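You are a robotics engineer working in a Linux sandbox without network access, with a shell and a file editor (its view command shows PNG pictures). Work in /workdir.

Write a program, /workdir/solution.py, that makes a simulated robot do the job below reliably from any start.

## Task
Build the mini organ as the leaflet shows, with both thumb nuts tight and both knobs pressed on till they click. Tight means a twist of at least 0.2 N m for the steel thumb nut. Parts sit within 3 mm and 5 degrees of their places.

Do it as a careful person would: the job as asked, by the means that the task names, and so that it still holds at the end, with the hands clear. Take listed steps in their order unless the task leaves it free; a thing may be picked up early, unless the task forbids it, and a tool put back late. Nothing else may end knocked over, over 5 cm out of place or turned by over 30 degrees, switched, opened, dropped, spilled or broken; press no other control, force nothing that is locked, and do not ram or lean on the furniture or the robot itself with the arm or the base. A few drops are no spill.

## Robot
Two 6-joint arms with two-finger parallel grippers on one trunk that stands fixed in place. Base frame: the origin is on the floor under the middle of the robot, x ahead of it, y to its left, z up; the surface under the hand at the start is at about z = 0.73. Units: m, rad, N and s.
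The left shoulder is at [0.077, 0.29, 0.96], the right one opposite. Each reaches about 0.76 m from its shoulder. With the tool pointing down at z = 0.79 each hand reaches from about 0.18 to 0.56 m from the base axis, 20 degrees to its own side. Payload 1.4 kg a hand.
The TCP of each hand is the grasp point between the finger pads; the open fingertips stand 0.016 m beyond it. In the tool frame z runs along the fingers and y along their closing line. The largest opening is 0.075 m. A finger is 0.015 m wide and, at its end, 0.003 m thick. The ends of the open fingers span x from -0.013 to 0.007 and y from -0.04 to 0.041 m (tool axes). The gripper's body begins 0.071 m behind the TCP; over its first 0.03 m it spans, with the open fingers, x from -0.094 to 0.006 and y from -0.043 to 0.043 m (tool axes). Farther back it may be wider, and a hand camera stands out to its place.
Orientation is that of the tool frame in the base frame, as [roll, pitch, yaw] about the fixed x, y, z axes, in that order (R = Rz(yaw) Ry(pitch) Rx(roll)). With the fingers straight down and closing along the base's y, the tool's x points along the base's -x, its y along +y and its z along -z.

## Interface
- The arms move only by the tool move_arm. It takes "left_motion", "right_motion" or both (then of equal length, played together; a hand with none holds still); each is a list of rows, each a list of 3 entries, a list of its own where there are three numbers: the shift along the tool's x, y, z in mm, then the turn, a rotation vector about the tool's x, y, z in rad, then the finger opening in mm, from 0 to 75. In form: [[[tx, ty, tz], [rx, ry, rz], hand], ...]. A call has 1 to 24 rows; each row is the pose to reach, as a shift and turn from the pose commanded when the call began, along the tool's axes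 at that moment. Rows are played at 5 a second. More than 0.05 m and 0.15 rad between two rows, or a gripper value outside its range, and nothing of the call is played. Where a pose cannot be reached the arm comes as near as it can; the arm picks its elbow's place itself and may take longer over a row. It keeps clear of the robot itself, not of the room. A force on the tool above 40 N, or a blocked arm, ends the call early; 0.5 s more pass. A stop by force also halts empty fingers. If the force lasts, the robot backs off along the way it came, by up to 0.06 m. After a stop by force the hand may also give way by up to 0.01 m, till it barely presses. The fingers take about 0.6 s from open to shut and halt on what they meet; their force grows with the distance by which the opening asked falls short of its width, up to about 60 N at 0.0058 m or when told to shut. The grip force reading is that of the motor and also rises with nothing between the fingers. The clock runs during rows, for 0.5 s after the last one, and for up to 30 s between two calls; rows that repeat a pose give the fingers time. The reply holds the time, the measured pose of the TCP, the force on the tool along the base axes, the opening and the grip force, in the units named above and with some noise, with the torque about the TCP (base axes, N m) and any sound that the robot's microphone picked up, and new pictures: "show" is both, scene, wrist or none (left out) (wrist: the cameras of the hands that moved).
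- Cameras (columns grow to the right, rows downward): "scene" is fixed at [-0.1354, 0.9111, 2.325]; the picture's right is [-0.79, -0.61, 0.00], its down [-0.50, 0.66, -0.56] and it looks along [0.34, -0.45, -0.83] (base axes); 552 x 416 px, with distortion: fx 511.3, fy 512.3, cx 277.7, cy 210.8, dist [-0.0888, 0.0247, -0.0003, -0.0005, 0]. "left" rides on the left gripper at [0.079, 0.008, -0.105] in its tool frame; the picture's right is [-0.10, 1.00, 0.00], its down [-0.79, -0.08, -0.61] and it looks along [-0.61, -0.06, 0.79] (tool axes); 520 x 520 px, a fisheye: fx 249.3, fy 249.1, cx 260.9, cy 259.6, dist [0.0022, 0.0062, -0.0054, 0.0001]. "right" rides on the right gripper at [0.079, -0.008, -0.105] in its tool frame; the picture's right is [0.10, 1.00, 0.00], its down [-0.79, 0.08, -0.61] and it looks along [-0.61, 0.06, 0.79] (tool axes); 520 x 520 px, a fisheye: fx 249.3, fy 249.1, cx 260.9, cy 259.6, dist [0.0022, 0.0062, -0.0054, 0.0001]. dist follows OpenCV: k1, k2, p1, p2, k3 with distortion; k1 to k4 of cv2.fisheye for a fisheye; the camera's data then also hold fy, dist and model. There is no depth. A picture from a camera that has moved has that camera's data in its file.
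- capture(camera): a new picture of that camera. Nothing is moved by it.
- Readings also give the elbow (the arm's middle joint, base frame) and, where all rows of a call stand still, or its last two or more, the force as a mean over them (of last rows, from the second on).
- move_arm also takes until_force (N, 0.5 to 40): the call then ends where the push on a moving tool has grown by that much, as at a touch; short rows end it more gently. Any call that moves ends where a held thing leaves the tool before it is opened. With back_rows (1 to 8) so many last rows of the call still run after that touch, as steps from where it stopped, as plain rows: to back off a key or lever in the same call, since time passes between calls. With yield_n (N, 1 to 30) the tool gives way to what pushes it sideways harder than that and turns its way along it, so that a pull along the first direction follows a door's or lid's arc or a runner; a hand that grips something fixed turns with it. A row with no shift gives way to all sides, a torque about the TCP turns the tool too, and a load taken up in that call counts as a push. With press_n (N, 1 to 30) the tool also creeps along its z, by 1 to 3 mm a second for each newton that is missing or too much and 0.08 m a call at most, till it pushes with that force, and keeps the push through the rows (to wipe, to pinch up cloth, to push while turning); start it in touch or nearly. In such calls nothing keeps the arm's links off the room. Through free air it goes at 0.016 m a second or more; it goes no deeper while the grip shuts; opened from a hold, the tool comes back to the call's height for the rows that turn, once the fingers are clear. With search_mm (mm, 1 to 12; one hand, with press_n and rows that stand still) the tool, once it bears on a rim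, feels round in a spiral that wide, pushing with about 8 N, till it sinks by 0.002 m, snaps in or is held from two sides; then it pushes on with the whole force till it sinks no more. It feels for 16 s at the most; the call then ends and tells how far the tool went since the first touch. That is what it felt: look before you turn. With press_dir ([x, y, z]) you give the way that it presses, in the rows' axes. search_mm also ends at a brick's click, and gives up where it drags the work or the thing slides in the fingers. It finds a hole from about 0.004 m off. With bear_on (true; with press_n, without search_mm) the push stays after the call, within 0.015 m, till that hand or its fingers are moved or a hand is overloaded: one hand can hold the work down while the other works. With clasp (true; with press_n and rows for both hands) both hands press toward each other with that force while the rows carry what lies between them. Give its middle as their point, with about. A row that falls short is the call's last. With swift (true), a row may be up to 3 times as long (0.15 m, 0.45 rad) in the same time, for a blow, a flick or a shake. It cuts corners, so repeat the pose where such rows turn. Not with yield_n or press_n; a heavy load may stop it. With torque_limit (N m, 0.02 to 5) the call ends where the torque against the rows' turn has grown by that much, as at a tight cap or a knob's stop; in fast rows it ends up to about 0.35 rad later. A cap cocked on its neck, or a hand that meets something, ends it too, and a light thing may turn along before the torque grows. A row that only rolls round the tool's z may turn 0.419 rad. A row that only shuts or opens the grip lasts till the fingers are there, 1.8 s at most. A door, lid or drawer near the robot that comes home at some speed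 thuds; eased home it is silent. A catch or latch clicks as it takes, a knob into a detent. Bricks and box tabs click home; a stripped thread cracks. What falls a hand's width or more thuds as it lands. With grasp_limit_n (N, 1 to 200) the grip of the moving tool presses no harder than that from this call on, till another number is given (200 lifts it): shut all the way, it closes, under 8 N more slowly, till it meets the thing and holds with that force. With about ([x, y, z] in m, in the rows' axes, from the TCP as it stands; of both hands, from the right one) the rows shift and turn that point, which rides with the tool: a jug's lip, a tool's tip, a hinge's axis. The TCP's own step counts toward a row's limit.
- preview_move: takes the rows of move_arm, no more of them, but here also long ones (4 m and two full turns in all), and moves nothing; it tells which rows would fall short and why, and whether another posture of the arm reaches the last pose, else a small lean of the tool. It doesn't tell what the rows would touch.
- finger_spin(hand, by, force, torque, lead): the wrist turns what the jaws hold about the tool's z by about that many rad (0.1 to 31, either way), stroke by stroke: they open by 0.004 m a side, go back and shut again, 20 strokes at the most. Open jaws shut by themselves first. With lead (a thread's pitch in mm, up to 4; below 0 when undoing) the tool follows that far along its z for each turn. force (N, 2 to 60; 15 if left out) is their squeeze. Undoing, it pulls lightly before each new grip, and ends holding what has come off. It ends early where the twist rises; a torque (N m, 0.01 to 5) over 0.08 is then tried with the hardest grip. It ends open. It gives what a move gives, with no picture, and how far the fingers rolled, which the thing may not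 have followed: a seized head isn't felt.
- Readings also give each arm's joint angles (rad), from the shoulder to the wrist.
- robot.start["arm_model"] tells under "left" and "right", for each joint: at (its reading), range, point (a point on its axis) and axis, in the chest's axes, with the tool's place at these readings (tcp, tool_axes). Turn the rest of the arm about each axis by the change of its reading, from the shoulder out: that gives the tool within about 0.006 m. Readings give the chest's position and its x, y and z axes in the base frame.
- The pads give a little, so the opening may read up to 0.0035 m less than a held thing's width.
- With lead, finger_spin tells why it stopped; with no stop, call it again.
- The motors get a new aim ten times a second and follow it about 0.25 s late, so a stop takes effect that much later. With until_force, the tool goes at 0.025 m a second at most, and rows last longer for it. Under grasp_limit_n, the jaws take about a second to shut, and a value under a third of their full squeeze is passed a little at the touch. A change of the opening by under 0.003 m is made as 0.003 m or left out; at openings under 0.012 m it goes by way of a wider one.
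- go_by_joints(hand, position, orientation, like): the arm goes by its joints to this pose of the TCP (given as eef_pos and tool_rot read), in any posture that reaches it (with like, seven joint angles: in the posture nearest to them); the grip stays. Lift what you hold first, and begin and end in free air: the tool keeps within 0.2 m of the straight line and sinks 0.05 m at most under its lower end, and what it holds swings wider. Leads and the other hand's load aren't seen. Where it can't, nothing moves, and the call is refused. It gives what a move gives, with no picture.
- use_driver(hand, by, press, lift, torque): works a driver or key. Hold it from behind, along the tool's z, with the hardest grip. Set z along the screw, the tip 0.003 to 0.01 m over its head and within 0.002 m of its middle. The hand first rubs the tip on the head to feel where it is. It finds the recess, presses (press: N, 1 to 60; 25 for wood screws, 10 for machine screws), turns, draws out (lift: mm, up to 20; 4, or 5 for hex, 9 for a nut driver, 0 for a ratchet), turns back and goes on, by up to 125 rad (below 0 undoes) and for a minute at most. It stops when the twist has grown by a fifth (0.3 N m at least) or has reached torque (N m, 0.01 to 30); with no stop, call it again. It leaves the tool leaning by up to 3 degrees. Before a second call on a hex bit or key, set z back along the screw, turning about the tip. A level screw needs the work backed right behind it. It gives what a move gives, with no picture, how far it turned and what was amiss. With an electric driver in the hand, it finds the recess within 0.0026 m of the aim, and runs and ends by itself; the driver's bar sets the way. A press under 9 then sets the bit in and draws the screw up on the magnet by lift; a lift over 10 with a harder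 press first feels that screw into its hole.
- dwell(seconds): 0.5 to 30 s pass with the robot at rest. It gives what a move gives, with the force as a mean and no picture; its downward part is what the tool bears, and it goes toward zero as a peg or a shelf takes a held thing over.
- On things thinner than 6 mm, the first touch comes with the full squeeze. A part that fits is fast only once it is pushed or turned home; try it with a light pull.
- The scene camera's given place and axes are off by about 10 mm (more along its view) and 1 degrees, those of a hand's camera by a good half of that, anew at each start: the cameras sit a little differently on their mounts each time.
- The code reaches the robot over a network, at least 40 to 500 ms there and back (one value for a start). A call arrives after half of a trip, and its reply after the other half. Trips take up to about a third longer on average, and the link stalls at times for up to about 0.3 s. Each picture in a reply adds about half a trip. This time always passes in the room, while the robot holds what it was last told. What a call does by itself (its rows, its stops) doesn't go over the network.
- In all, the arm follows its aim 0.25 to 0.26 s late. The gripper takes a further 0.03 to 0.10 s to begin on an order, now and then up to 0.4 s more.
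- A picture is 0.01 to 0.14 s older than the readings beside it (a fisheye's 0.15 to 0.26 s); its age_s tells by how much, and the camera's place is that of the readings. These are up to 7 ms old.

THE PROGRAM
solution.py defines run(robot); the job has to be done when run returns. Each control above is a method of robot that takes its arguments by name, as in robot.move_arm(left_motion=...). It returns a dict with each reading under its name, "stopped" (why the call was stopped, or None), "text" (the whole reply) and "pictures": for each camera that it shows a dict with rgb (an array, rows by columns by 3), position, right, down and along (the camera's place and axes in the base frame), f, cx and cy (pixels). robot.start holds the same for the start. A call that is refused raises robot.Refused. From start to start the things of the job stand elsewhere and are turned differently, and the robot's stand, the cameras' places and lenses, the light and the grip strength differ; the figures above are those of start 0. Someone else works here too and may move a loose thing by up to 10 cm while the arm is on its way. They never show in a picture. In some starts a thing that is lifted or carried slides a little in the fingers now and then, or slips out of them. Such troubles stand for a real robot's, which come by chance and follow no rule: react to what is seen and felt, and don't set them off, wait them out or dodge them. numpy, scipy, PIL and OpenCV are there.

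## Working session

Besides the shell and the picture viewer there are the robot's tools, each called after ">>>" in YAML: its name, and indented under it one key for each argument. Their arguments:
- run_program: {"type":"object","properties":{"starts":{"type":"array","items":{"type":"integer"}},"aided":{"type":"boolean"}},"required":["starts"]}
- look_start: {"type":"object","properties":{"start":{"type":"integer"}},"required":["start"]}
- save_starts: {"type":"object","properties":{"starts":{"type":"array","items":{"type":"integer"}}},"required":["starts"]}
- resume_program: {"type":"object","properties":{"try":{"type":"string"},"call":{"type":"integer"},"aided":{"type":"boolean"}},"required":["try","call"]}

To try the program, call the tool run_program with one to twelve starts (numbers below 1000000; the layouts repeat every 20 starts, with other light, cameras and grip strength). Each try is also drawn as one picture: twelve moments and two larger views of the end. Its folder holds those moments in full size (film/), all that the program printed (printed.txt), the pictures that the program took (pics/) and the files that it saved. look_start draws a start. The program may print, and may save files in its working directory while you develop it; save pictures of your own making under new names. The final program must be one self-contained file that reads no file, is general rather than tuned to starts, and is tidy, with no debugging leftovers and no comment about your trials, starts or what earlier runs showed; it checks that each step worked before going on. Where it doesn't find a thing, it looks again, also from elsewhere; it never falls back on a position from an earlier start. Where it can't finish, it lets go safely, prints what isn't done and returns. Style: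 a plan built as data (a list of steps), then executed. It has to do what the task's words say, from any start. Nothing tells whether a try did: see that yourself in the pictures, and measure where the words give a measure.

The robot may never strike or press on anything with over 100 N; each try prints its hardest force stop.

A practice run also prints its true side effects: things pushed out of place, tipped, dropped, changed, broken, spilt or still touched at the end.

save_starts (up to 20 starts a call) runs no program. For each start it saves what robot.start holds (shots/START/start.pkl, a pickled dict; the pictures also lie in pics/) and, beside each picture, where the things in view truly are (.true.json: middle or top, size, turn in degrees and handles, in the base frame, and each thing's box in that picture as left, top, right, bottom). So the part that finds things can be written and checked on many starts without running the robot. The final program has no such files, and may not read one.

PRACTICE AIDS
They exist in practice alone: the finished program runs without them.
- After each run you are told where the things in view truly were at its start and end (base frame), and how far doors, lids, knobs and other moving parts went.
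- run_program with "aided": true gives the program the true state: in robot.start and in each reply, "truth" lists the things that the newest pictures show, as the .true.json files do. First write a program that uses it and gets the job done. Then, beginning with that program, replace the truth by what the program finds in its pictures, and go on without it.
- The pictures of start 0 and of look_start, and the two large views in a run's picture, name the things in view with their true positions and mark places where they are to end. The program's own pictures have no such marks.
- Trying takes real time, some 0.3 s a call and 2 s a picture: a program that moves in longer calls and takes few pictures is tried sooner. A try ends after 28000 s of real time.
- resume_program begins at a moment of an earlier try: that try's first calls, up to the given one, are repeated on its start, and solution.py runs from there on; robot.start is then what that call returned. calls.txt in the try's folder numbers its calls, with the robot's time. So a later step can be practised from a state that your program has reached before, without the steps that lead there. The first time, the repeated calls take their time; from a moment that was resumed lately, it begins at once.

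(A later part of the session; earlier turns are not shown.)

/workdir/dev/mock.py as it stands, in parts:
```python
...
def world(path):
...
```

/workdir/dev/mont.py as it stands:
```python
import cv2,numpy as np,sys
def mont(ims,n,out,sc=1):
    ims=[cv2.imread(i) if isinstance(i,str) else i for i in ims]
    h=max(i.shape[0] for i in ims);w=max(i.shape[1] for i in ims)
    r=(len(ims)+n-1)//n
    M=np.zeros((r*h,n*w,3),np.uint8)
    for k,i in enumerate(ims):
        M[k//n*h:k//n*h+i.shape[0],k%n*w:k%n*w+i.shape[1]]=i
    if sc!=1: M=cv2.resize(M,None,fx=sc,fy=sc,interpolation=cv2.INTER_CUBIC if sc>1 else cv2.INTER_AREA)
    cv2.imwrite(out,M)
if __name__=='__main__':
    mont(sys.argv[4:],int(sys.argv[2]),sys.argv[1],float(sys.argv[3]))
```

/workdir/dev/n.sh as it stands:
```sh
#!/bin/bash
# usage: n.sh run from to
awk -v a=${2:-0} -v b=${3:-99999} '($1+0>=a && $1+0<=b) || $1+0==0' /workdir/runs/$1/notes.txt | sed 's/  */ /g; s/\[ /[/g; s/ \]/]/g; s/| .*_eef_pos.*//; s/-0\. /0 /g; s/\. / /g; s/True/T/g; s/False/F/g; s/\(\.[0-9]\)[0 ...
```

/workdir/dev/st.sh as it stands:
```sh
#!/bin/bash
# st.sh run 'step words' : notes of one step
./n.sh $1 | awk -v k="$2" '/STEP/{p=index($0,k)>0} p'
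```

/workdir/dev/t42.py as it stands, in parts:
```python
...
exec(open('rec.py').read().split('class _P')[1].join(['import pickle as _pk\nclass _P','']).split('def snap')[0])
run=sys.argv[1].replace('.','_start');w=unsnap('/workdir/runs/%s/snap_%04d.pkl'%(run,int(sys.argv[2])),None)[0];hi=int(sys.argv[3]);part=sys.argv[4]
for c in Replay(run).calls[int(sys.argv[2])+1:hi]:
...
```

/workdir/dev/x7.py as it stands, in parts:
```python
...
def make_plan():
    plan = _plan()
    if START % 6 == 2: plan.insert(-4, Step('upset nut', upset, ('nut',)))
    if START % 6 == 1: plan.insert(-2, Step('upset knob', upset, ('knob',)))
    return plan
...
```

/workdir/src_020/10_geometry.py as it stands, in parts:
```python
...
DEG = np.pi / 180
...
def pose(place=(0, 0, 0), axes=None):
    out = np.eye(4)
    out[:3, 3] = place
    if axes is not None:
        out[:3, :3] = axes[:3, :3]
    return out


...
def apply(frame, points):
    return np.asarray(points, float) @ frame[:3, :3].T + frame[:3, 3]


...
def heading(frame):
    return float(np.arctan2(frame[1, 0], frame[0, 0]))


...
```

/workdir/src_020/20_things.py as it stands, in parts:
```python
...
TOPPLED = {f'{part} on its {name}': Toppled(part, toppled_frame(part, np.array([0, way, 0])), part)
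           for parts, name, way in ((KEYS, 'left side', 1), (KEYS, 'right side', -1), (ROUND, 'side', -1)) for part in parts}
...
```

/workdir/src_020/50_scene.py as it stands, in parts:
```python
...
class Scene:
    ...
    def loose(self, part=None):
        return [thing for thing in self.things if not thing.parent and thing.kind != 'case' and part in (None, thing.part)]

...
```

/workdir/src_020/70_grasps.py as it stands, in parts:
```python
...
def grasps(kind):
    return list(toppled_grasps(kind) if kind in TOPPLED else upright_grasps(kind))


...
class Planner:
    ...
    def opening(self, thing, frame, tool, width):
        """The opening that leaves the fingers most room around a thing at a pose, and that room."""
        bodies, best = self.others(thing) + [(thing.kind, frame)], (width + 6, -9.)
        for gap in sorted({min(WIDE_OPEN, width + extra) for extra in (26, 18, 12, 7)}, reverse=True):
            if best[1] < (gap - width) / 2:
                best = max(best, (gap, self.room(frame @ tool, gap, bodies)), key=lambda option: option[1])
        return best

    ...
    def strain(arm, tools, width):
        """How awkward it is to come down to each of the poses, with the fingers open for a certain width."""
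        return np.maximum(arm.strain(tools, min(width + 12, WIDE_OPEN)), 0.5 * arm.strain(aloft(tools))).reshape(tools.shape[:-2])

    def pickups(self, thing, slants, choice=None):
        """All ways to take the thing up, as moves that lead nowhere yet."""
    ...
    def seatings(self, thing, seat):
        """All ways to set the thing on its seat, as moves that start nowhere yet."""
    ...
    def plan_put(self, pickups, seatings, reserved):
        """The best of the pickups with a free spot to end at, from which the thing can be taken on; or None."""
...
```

View /workdir/dev/v/a.png

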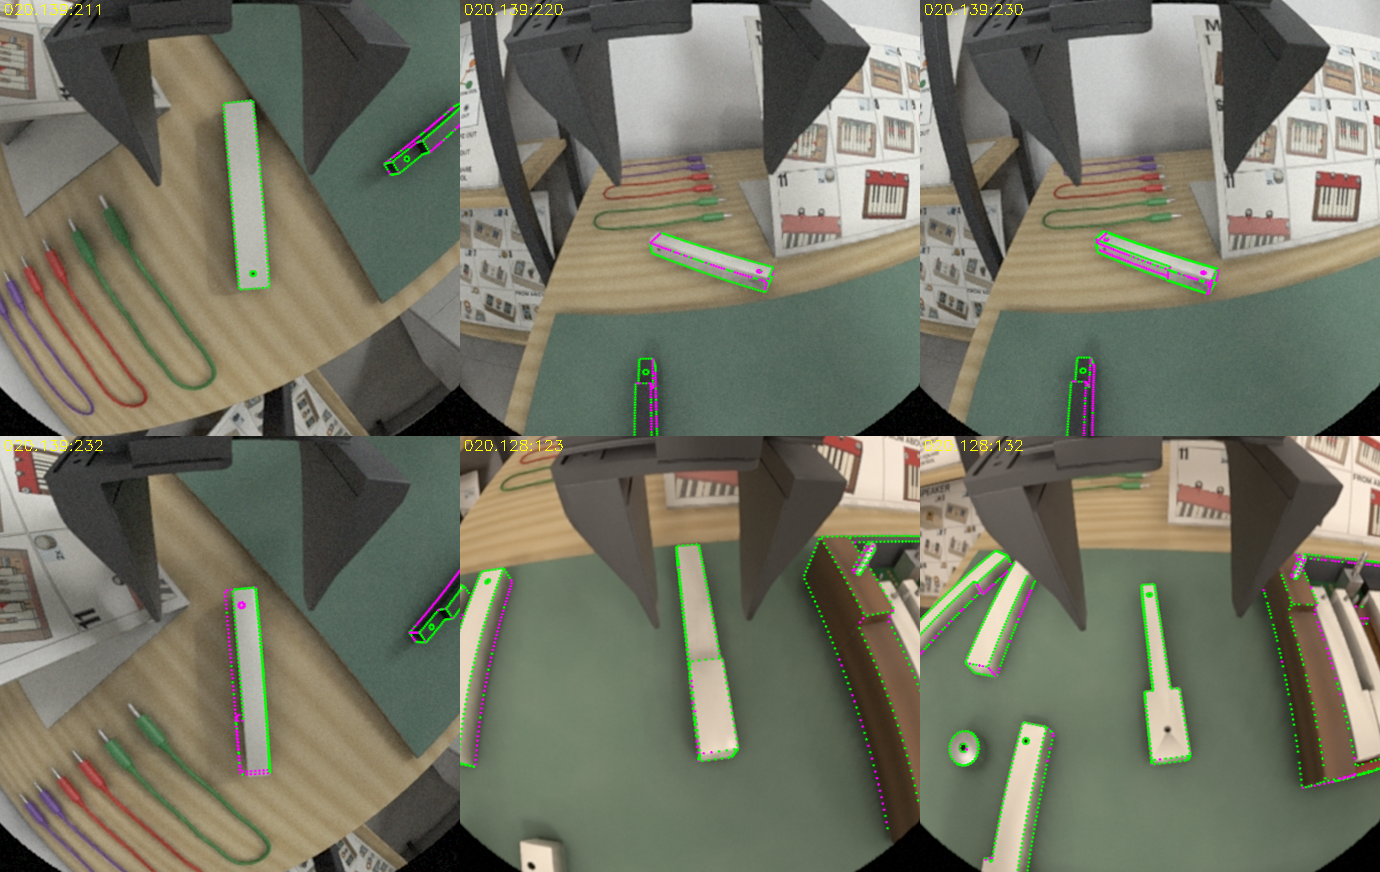

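```bash
cd /workdir/dev; W=150 ./st.sh 020_start130 "strip" | head -14;  W=150 ./st.sh 020_start134 "strip" | grep -A4 DROP | head; W=150 ./st.sh 020_start129 "black key 5" | grep -vE "search|pick" | head -36
```

```text
 71 228 STEP lay the contact strip in
 71 228 PLAN ('strip', [395.0, 316.0], 'left', 'cost 0.0', [0.0, 0.0, 1.0], 'pitch 5', F)
 73 237 things + [] - ['E/B key']
 73 237 pick strip T moved [-0.1 0 0 0 0 -0.] miss [-2.3 0.5 0.8]
 74 239 pick strip T moved [-0.1 0 0.1 0 0 -0.] miss [0.2 0.5 -1.3]
 76 244 shut [0 0 0.1 -0.1 0 0.1] gap 13.0 of 13.8 14.9
 76 244 DROP strip [393.4 315.8 807.2]
 81 255 STUCK the strip has slipped out of the fingers
 83 258 search [399.6 314.5] ['C/F key', 'strip']
 84 260 search [459.6 404.5] ['C/F key', 'strip']
 85 264 things + ['E/B key'] - []
 85 264 verify E/B key [511.7 410.7]
 86 268 verify E/B key [512 410.6]
 87 271 search [339.6 404.5] ['strip']
 32 115 DROP strip [243 -90.7 807.6]
 37 126 STUCK the strip has slipped out of the fingers
 39 129 search [243.5 -89.3] ['strip']
 40 133 search [303.5 0.7] ['strip']
 42 142 search [183.5 0.7] ['strip']
273 816 STEP put black key 5 on its pins
273 816 PLAN ('black key on its left side', [282.0, -123.0], 'right', 'cost 8.8', [-5.0, 5.0, 4.0], 'pitch 0', [312.0, -128.0])
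279 839 shut [-0.8 -1.3 -1.8 0.4 -0.2 0.] gap 25.8 of 26.8 55.8
282 849 carry FT [0.8 0 1.8 0 -0.2 0.]
285 855 PLAN ('black key on its left side', [312.0, -128.0], 'right', 'cost 8.8', [-5.0, 5.0, 4.0], 'pitch 0', [312.0, -128.0])
289 865 shut [-0.2 -0.1 -0.4 0 0 0.3] gap 25.8 of 26.8 55.7
290 867 carry FT [0.2 0 0.4 0 0 0.]
293 874 PLAN ('black key on its left side', [314.0, -129.0], 'right', 'cost 8.8', [-5.0, 5.0, 4.0], 'pitch 0', [312.0, -128.0])
297 884 shut [-0.3 0.2 -1.2 0 -0.2 0.2] gap 25.8 of 26.8 55.6
298 886 carry FT [0.3 0 1.2 0 -0.2 0.]
301 893 PLAN ('black key on its left side', [310.0, -128.0], 'right', 'cost 8.8', [-5.0, 5.0, 4.0], 'pitch 0', [312.0, -128.0])
305 904 shut [-1.2 1.1 -1.3 -0.1 -0.3 -0.] gap 25.8 of 26.8 56.6
306 906 carry FT [1.3 0 1.4 0 -0.3 0.]
309 913 PLAN ('black key on its left side', [311.0, -129.0], 'right', 'cost 8.8', [-5.0, 5.0, 4.0], 'pitch 0', [312.0, -128.0])
313 923 shut [0.1 0.1 0 0 0.2 -0.1] gap 25.8 of 26.8 55.7
314 928 carry FT [-0.1 0 -0.1 0 0.2 0.]
317 934 PLAN ('black key on its left side', [311.0, -129.0], 'right', 'cost 8.8', [-5.0, 5.0, 4.0], 'pitch 0', [312.0, -128.0])
321 945 shut [-1.4 0 -1.6 -0.1 -0.2 -0.1] gap 26.0 of 26.8 56.0
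322 950 carry FT [1.4 0 1.6 0 -0.2 0.]
325 957 PLAN ('black key on its left side', [313.0, -128.0], 'right', 'cost 8.8', [-5.0, 5.0, 4.0], 'pitch 0', [312.0, -128.0])
329 968 shut [0.6 0.5 -0.3 -0.2 0 0.1] gap 25.8 of 26.8 55.8
330 970 carry FT [-0.6 0 0.3 0 0 0.]
333 976 PLAN ('black key on its left side', [313.0, -128.0], 'right', 'cost 8.8', [-5.0, 5.0, 4.0], 'pitch 0', [312.0, -128.0])
337 987 shut [0.7 -0.5 -0.9 -0.2 0 0.1] gap 26.0 of 26.8 56.4
338 989 carry FT [-0.7 0 0.9 0 0 0.]
341 996 PLAN ('black key on its left side', [313.0, -128.0], 'right', 'cost 8.8', [-5.0, 5.0, 4.0], 'pitch 0', [312.0, -128.0])
345 1006 shut [-0.6 0.6 -1.3 -0.2 -0.2 -0.1] gap 25.8 of 26.8 56.6
346 1008 carry FT [0.6 0 1.3 0 -0.2 0.]
349 1015 PLAN ('black key on its left side', [311.0, -128.0], 'right', 'cost 8.8', [-5.0, 5.0, 4.0], 'pitch 0', [312.0, -128.0])
353 1026 shut [0.8 -0.5 -1.4 0.1 0.2 0.2] gap 26.0 of 26.8 55.6
354 1032 carry FT [-0.8 0 1.4 0 0.2 0.]
357 1038 STUCK the black key could not be taken up
357 1038 PLAN ('black key on its left side', [310.0, -128.0], 'right', 'cost 8.8', [-5.0, 5.0, 4.0], 'pitch 0', [312.0, -128.0])
361 1049 shut [-0.2 0.2 0.2 -0.2 -0.3 -0.2] gap 25.8 of 26.8 55.9
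362 1054 carry FT [0.2 0 -0.2 0 -0.3 0.]
365 1061 PLAN ('black key on its left side', [311.0, -128.0], 'right', 'cost 8.8', [-5.0, 5.0, 4.0], 'pitch 0', [312.0, -128.0])
```

```bash
cd /workdir/dev; python v.py -s 1.15 -n 3 -r 020.130:74,83,84,87 020.134:39,40 | cut -c1-250; cat mock.py
```

```text
"""smoke test without pictures: mock.py run snap"""
from core import *
import types
exec(open('rec.py').read().split('class _P')[1].join(['import pickle as _pk\nclass _P','']).split('def snap')[0])
np.set_printoptions(precision=1,suppress=True,linewidth=200)
class Mock:
    class Refused(Exception): pass
    def __init__(s): s.t=0;s.n=0;s.turned=0
    def attach(s,w): s.w=w;s.d=dict(w.arms[0].reply);s.cmd={a.name:a.command for a in w.arms}
    def capture(s,camera): return dict(pictures={camera:None})
    def move_arm(s,**kw):
        h='left' if 'left_motion' in kw else 'right';a=s.w.arms[h=='right'];rows=kw[h+'_motion'];assert 1<=len(rows)<=24,len(rows)
        P=[s.cmd[h]]+[nudged(s.cmd[h],np.r_[r[0],r[1]]) for r in rows];k=3 if kw.get('swift') else 1
        for p,q in zip(P,P[1:]): o=offset(p,q);assert length(o[:3])<=50*k and length(o[3:])<=.15*k,(o,kw.keys())
        assert 0<=rows[-1][2]<=75
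        s.cmd[h]=c=P[-1];j=a.chain.solve(c)[0];s.t+=.2*len(rows)+1;s.n+=1;gap=rows[-1][2]
        fr=sys._getframe()
        while fr and 'move' not in fr.f_locals: fr=fr.f_back
        if gap==0: gap=fr.f_locals['move'].grasp.width-1 if fr else 23
        if kw.get('torque_limit'): s.turned+=1
        if gap>60: s.turned=0
        s.d=dict(s.d,stopped=None,text='',pictures={h:None} if kw.get('show') else {},t=s.t,heard='snap' if s.n%2 else '',**{h+'_eef_pos':c[:3,3]/1000,h+'_tool_rot':Rotation.from_matrix(c[:3,:3]).as_euler('xyz'),h+'_finger_gap':gap/1000,h+'_joint angles':np.insert(j,2,0),h+'_wrist_torque':[0,0,.6*(s.turned>1)]})
        return s.d
def _look(self,arm,target=None,search=False):
    arm.picture()
    if target and target.kind=='nut' and target.parent is self.scene.case: target.local=shift(z=-.4)@target.local
    return types.SimpleNamespace(found=set(self.scene.things),matches={})
Watcher.look=_look;Arm.yielding=lambda *a:np.zeros(6)
def world(path):
    r=Mock();w=unsnap(path,r);w=w[0] if isinstance(w,tuple) else w
    for a in w.arms: a.robot=r
    [w.scene.forget(t) for t in w.scene.loose() if hasattr(t,'seen_from') and not t.sure and w.scene.surplus(t.part)>0]
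    r.attach(w);w.last_move=None
    for a in w.arms: a.sounds='';a.usable=(a.chain.limits+(0.02,-0.02)).T
    w.scene.surveyed=True;w.scene.last_loss=None
    for t in w.scene.things: t.failed_grasps=[];t.seen_from=[np.zeros(3),np.ones(3)*99]
    return r,w
if __name__=='__main__':
    r,w=world(sorted(glob.glob('/workdir/runs/%s/snap*'%sys.argv[1].replace('.','_start')))[0]);START=int(sys.argv[3])
    exec(open(sys.argv[2]).read());import core;[setattr(core,k,v) for k,v in list(globals().items()) if k.isupper()];snap=lambda *a:0;w.survey=lambda:0;Builder=lambda r:w
    experiment(r);print('done',r.n,r.t)
```

View /workdir/dev/v/a.png

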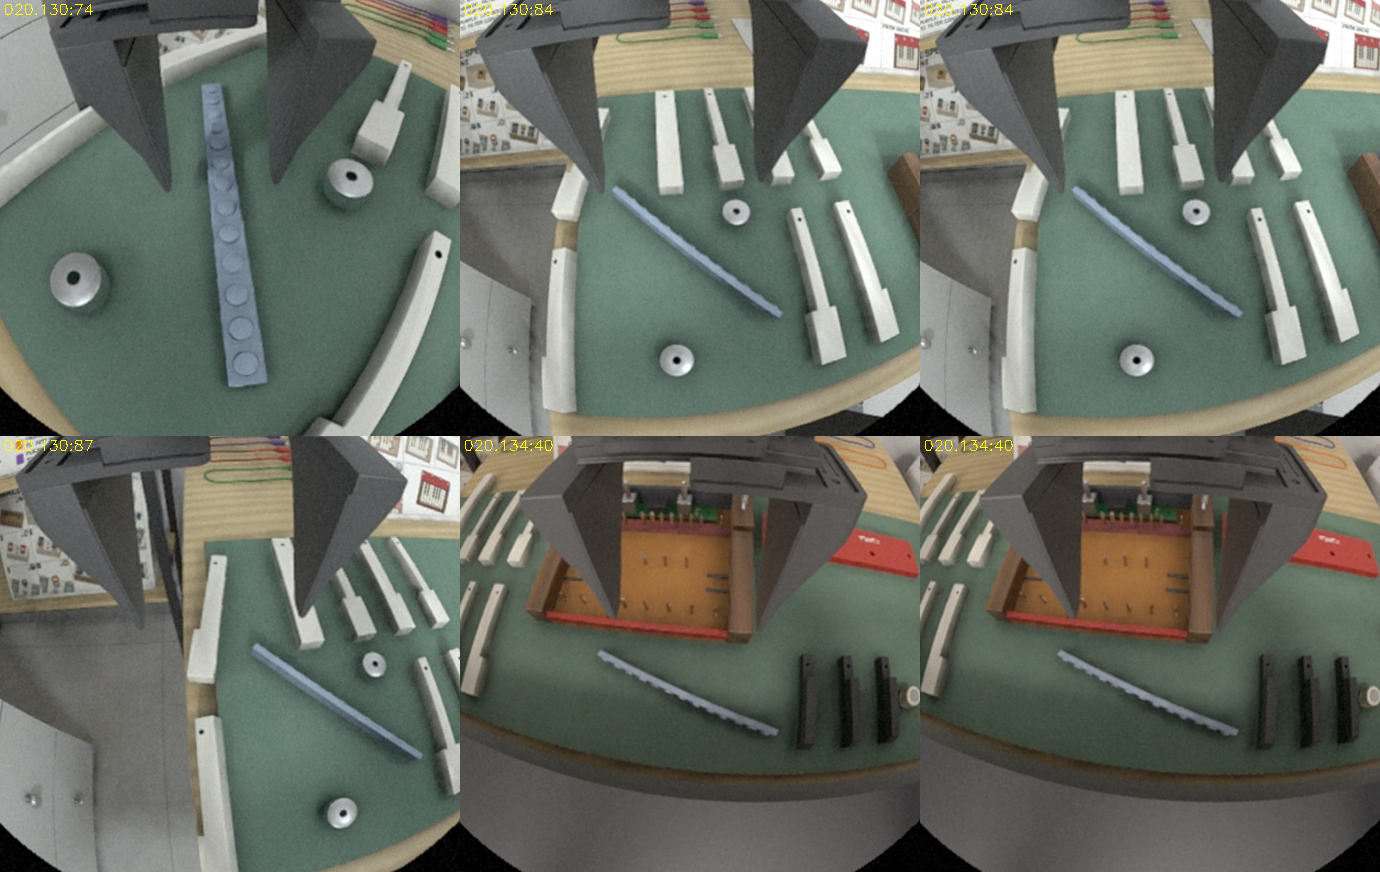

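```bash
cd /workdir/dev; sed -n 1,74p ../src/10_geometry.py | grep -A8 "def heading"; cat > t44.py <<'E'
from mock import *
r,w=world('/workdir/runs/%s/snap_%04d.pkl'%(sys.argv[1].replace('.','_start'),int(sys.argv[2])))
P=w.planner
for t in w.scene.loose(sys.argv[3]):
    print(t.kind,t.pose[:3,3],heading(t.pose)/DEG)
    pk=P.pickups(t,P.SLANTS[:1])
    for o in {m.grasp.outcome for m in pk}:
        some=[m for m in pk if m.grasp.outcome==o]
        print(' ',o,[(m.arm.name[0],round(float(m.cost),1),round(np.arcsin(-m.grasp.tool[2,0])/DEG),round(heading(m.grasp.tool)/DEG),m.grasp.width) for m in sorted(some,key=lambda m:m.cost)[:6]])
        seat=[s.arguments[-1] for s in make_plan() if sys.argv[3] in s.name or sys.argv[3] in s.arguments[:-1]][-1]
        m=P.plan_put(some,P.seatings(t,seat),[]);print('   put',m and (m.cost,m.arm.name,m.place[:2,3],heading(m.place)/DEG))
E
ls ../runs/020_start129/snap* | tail -9 | tr '\n' ' '; python t44.py 020.129 273 "black key"; W=150 ./st.sh 020_start131 "black key 5" | grep -E "PLAN|FAILED|STUCK|things" | head -12;  W=150 ./st.sh 020_start142 "right thumb" | grep -E "PLAN|FAILED|STUCK|things|shut" | head -24
```

```text
def heading(frame):
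    return float(np.arctan2(frame[1, 0], frame[0, 0]))


../runs/020_start129/snap_0245.pkl ../runs/020_start129/snap_0273.pkl ../runs/020_start129/snap_0597.pkl ../runs/020_start129/snap_0610.pkl ../runs/020_start129/snap_0707.pkl ../runs/020_start129/snap_0793.pkl ../runs/020_start129/snap_0833.pkl ../runs/020_start129/snap_0849.pkl ../runs/020_start129/snap_0851.pkl black key on its left side [ 281.9 -122.6  738.5] 101.31146999219723
  black key on its left side [('r', 5.3, 0, 180, 26.8), ('r', 5.4, 0, 0, 26.8), ('r', 5.6, 15, 180, 26.8), ('r', 5.6, -15, 180, 26.8), ('r', 5.6, -15, 0, 26.8), ('r', 5.9, -29, 0, 26.8)]
   put (np.float32(8.80254), 'right', array([ 312., -128.]), 0.0)
304 817 PLAN ('black key on its right side', [299.0, 325.0], 'left', 'cost 8.8', [-5.0, -5.0, 4.0], 'pitch 0', [312.0, 280.0])
315 849 PLAN ('black key on its right side', [311.0, 280.0], 'left', 'cost 8.8', [-5.0, -5.0, 4.0], 'pitch 0', [312.0, 280.0])
323 865 PLAN ('black key on its right side', [311.0, 280.0], 'left', 'cost 8.8', [-5.0, -5.0, 4.0], 'pitch 0', [312.0, 280.0])
331 883 PLAN ('black key on its right side', [310.0, 279.0], 'left', 'cost 8.8', [-5.0, -5.0, 4.0], 'pitch 0', [312.0, 280.0])
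339 900 PLAN ('black key on its right side', [312.0, 280.0], 'left', 'cost 8.8', [-5.0, -5.0, 4.0], 'pitch 0', [312.0, 280.0])
347 917 PLAN ('black key on its right side', [312.0, 281.0], 'left', 'cost 8.8', [-5.0, -5.0, 4.0], 'pitch 0', [312.0, 280.0])
355 935 PLAN ('black key on its right side', [309.0, 279.0], 'left', 'cost 8.8', [-5.0, -5.0, 4.0], 'pitch 0', [312.0, 280.0])
363 952 PLAN ('black key on its right side', [311.0, 280.0], 'left', 'cost 8.8', [-5.0, -5.0, 4.0], 'pitch 0', [312.0, 280.0])
371 969 PLAN ('black key on its right side', [311.0, 280.0], 'left', 'cost 8.8', [-5.0, -5.0, 4.0], 'pitch 0', [312.0, 280.0])
379 987 PLAN ('black key on its right side', [310.0, 279.0], 'left', 'cost 8.8', [-5.0, -5.0, 4.0], 'pitch 0', [312.0, 280.0])
387 1004 STUCK the black key could not be taken up
387 1004 PLAN ('black key on its right side', [310.0, 280.0], 'left', 'cost 8.8', [-5.0, -5.0, 4.0], 'pitch 0', [312.0, 280.0])
433 1314 PLAN ('nut on its side', [415.0, 449.0], 'left', 'cost 8.1', [0.0, 1.0, 7.0], 'pitch 0', [432.0, 232.0])
438 1329 shut [1.3 1 -0.5 0.1 0.1 0.] gap 13.5 of 14.0 52.9
445 1348 PLAN ('nut on its side', [432.0, 234.0], 'left', 'cost 8.0', [0.0, 1.0, 7.0], 'pitch 0', [432.0, 232.0])
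449 1359 shut [1 -0.2 -1.7 -0.1 0.1 0.1] gap 13.5 of 14.0 53.6
453 1367 PLAN ('nut on its side', [432.0, 232.0], 'left', 'cost 8.0', [0.0, 1.0, 7.0], 'pitch 0', [432.0, 232.0])
457 1378 shut [-0.2 -0.8 -0.7 0.1 -0.4 0.2] gap 13.5 of 14.0 53.0
462 1391 PLAN ('nut on its side', [432.0, 232.0], 'left', 'cost 8.0', [0.0, 1.0, 7.0], 'pitch 0', [432.0, 208.0])
466 1402 shut [-1.3 -0.2 -1.3 -0.1 -0.4 0.2] gap 13.5 of 14.0 52.5
470 1411 PLAN ('nut on its side', [431.0, 208.0], 'left', 'cost 8.0', [0.0, 1.0, 7.0], 'pitch 0', [432.0, 184.0])
474 1422 shut [-2.4 -0.2 -1.8 -0.1 -0.4 0.1] gap 13.8 of 14.0 53.1
478 1431 PLAN ('nut on its side', [432.0, 184.0], 'left', 'cost 8.0', [0.0, 1.0, 7.0], 'pitch 0', [432.0, 184.0])
482 1442 shut [-1.8 -0.1 -2.2 0 -0.2 0.2] gap 13.8 of 14.0 53.3
486 1450 PLAN ('nut on its side', [430.0, 185.0], 'left', 'cost 8.0', [0.0, 1.0, 7.0], 'pitch 0', [432.0, 184.0])
490 1460 shut [-0.4 -0.7 0.8 0 0.1 0.1] gap 13.5 of 14.0 52.8
494 1469 PLAN ('nut on its side', [430.0, 185.0], 'left', 'cost 8.0', [0.0, 1.0, 7.0], 'pitch 0', [432.0, 184.0])
498 1479 shut [-1.1 -1 -1.9 0 -0.1 -0.1] gap 13.8 of 14.0 53.2
502 1488 PLAN ('nut on its side', [434.0, 182.0], 'left', 'cost 8.0', [0.0, 1.0, 7.0], 'pitch 0', [432.0, 184.0])
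506 1498 shut [-0.5 -0.2 0.2 0 -0.1 -0.] gap 13.5 of 14.0 52.7
510 1507 PLAN ('nut on its side', [432.0, 184.0], 'left', 'cost 8.0', [0.0, 1.0, 7.0], 'pitch 0', [432.0, 184.0])
514 1517 shut [-0.2 -0.1 -0.8 0.1 -0.1 0.] gap 13.5 of 14.0 53.1
518 1526 STUCK the nut could not be taken up
518 1526 PLAN ('nut on its side', [433.0, 184.0], 'left', 'cost 8.0', [0.0, 1.0, 7.0], 'pitch 0', [432.0, 184.0])
522 1536 shut [-0.4 -0.5 -2 -0.1 -0.3 0.1] gap 13.5 of 14.0 53.0
526 1545 PLAN ('nut on its side', [430.0, 185.0], 'left', 'cost 8.0', [0.0, 1.0, 7.0], 'pitch 0', [432.0, 184.0])
```

```bash
cd /workdir/dev; cat > /tmp/a.py <<'E'
from mock import *
for k in TOPPLED:
    G=grasps(k);print(k,len(G),[(round(np.arcsin(-g.tool[2,0])/DEG),round(heading(g.tool)/DEG)) for g in G if g.outcome!=k][:8])
r,w=world('/workdir/runs/020_start129/snap_0273.pkl');t=w.scene.loose('black key')[0];P=w.planner
for g in grasps(t.kind):
    if g.outcome!=t.kind: print(P.opening(t,t.pose,g.tool,g.width),[P.strain(a,(t.pose@g.tool)[None],g.width) for a in w.arms],apply(g.tool,(0,0,16)))
E
cp /tmp/a.py t45.py; python t45.py; diff <(sed -n '/^TOPPLED_HOLDS/,/^def askew/p' ../src_017/70_grasps.py) <(sed -n '/^TOPPLED_HOLDS/,/^def askew/p' ../src/70_grasps.py); grep -h -A12 "DROP black" ../runs/020_start147/notes.txt | cut -c1-120 | head -8;  grep -h "PLAN ('black key on" ../runs/020_start1{24,25,28,30,33,34,36,39,42,47}/notes.txt | cut -c1-150
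```

```text
C/F key on its left side 36 [(0, 180), (15, 180), (0, 0), (15, 0), (0, 180), (15, 180), (0, 0), (15, 0)]
D/G/A key on its left side 34 [(0, 180), (15, 180), (0, 0), (15, 0), (0, 180), (0, 0)]
E/B key on its left side 34 [(0, 180), (15, 180), (0, 0), (15, 0), (0, 180), (0, 0)]
high C key on its left side 36 [(0, 180), (15, 180), (0, 0), (15, 0), (0, 180), (15, 180), (0, 0), (15, 0)]
black key on its left side 21 [(-29, -81)]
C/F key on its right side 34 [(0, 0), (15, 0), (0, -180), (15, -180), (0, 0), (0, -180)]
D/G/A key on its right side 34 [(0, 0), (15, 0), (0, -180), (15, -180), (0, 0), (0, -180)]
E/B key on its right side 36 [(0, 0), (15, 0), (0, 180), (15, 180), (0, 0), (15, 0), (0, 180), (15, 180)]
high C key on its right side 36 [(0, 0), (15, 0), (0, 180), (15, 180), (0, 0), (15, 0), (0, 180), (15, 180)]
black key on its right side 21 [(-29, 81)]
nut on its side 36 [(-37, 90), (-37, 90), (-28, 90), (-28, 90), (-15, 90), (30, -90), (44, -90), (44, -90)]
knob on its side 36 [(-37, 90), (-37, 90), (-28, 90), (-28, 90), (-15, 90), (30, -90), (44, -90), (44, -90)]
nut upside down 114 [(-37, 90), (-37, 90), (-28, 90), (-37, 120), (-37, 120), (-28, 120), (-37, 150), (-37, 150)]
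knob upside down 120 [(-37, 90), (-37, 90), (-28, 90), (-37, 120), (-37, 120), (-28, 120), (-37, 150), (-37, 150)]
(75.0, np.float64(-6.0)) [array([inf]), array([inf])] [-12.9  12.7   3.8]
3c3
<     'black key': [((-13, 0, 21.4), 0.5, (0.987, 0, 0.16), 67, (3, 10))],
---
>     'black key': [((-13, 0, 21.4), 1.5, (0.987, 0, 0.16), 67, (10,)), ((-5, 0, 13.4), 1.5, (0, 0, 1), 26.8, ())],
15a16
>     pitches = (-29, -15, 0, 15, 30) if part == 'black key' else (-37, -28, -15, 0, 15, 30, 44)
17c18
<             TOPPLED_HOLDS[kind if upturned else part], range(0, 360, 30 if upturned else 180), (-37, -28, -15, 0, 15, 30, 44)):
---
>             TOPPLED_HOLDS[kind if upturned else part], range(0, 360, 30 if upturned else 180), pitches):
20c21
<         yield Grasp(tool, width, 5 + abs(pitch) / 50, np.eye(4), kind)
---
>         yield Grasp(tool, width, 4 + width / 20 + abs(pitch) / 50, np.eye(4), kind)
217   597 DROP black key [ 288.2 -391.8  822.7]
222   608 STUCK the black key has slipped out of the fingers
222   608 search [ 290.8 -419.9] ['black key', 'black key']
223   612 search [ 350.8 -329.9] ['black key', 'black key']
224   616 things + ['black key on its right side'] - []
224   616 verify black key on its right side [ 284.8 -422.3]
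225   628 PLAN ('black key', [289.0, -256.0], 'right', 'cost 0.2', [0.0, 0.0, 18.0], 'pitch 0', False)
226   633 pick black key True moved [ 0.1  0.  -0.   0.  -0.   0. ] miss [-1.  -1.1  0.2]
287   863 PLAN ('black key on its right side', [333.0, -98.0], 'right', 'cost 8.2', [-13.0, -13.0, 4.0], 'pitch -29', [288.0, -152.0])
455  1229 PLAN ('black key on its right side', [349.0, -311.0], 'right', 'cost 8.9', [-5.0, -5.0, 4.0], 'pitch 0', [360.0, -200.0])
466  1259 PLAN ('black key on its right side', [359.0, -200.0], 'right', 'cost 4.7', [-13.0, -13.0, 4.0], 'pitch -29', [336.0, -200.0])
401  1232 PLAN ('black key on its right side', [312.0, -198.0], 'right', 'cost 6.0', [-13.0, -13.0, 4.0], 'pitch -29', [312.0, -248.0])
264   717 PLAN ('black key on its right side', [285.0, -422.0], 'right', 'cost 5.7', [-13.0, -13.0, 4.0], 'pitch -29', [384.0, -320.0])
```

```bash
cd /workdir; ls; wc -l src/*; cat dev/build.sh
```

```text
dev
pics
runs
shots
solution.py
src
src_012
src_013
src_016
src_017
src_019
src_020
start0
    15 src/00_head.py
   208 src/10_geometry.py
   166 src/20_things.py
   314 src/30_view.py
   215 src/40_belief.py
   378 src/50_scene.py
   215 src/60_motion.py
   331 src/70_grasps.py
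   102 src/80_worker.py
   143 src/85_handling.py
   293 src/88_building.py
    46 src/90_plan.py
  2426 total
#!/bin/bash
# usage: build.sh [experiment file]
cd /workdir
if [ -z "$1" ]; then cat src/[0-9]*.py | grep -v '^ *note(' > solution.py; else cat src/[0-9]*.py dev/rec.py dev/$1 > solution.py; fi
python -m py_compile solution.py && rm -rf __pycache__ && wc -l solution.py
```

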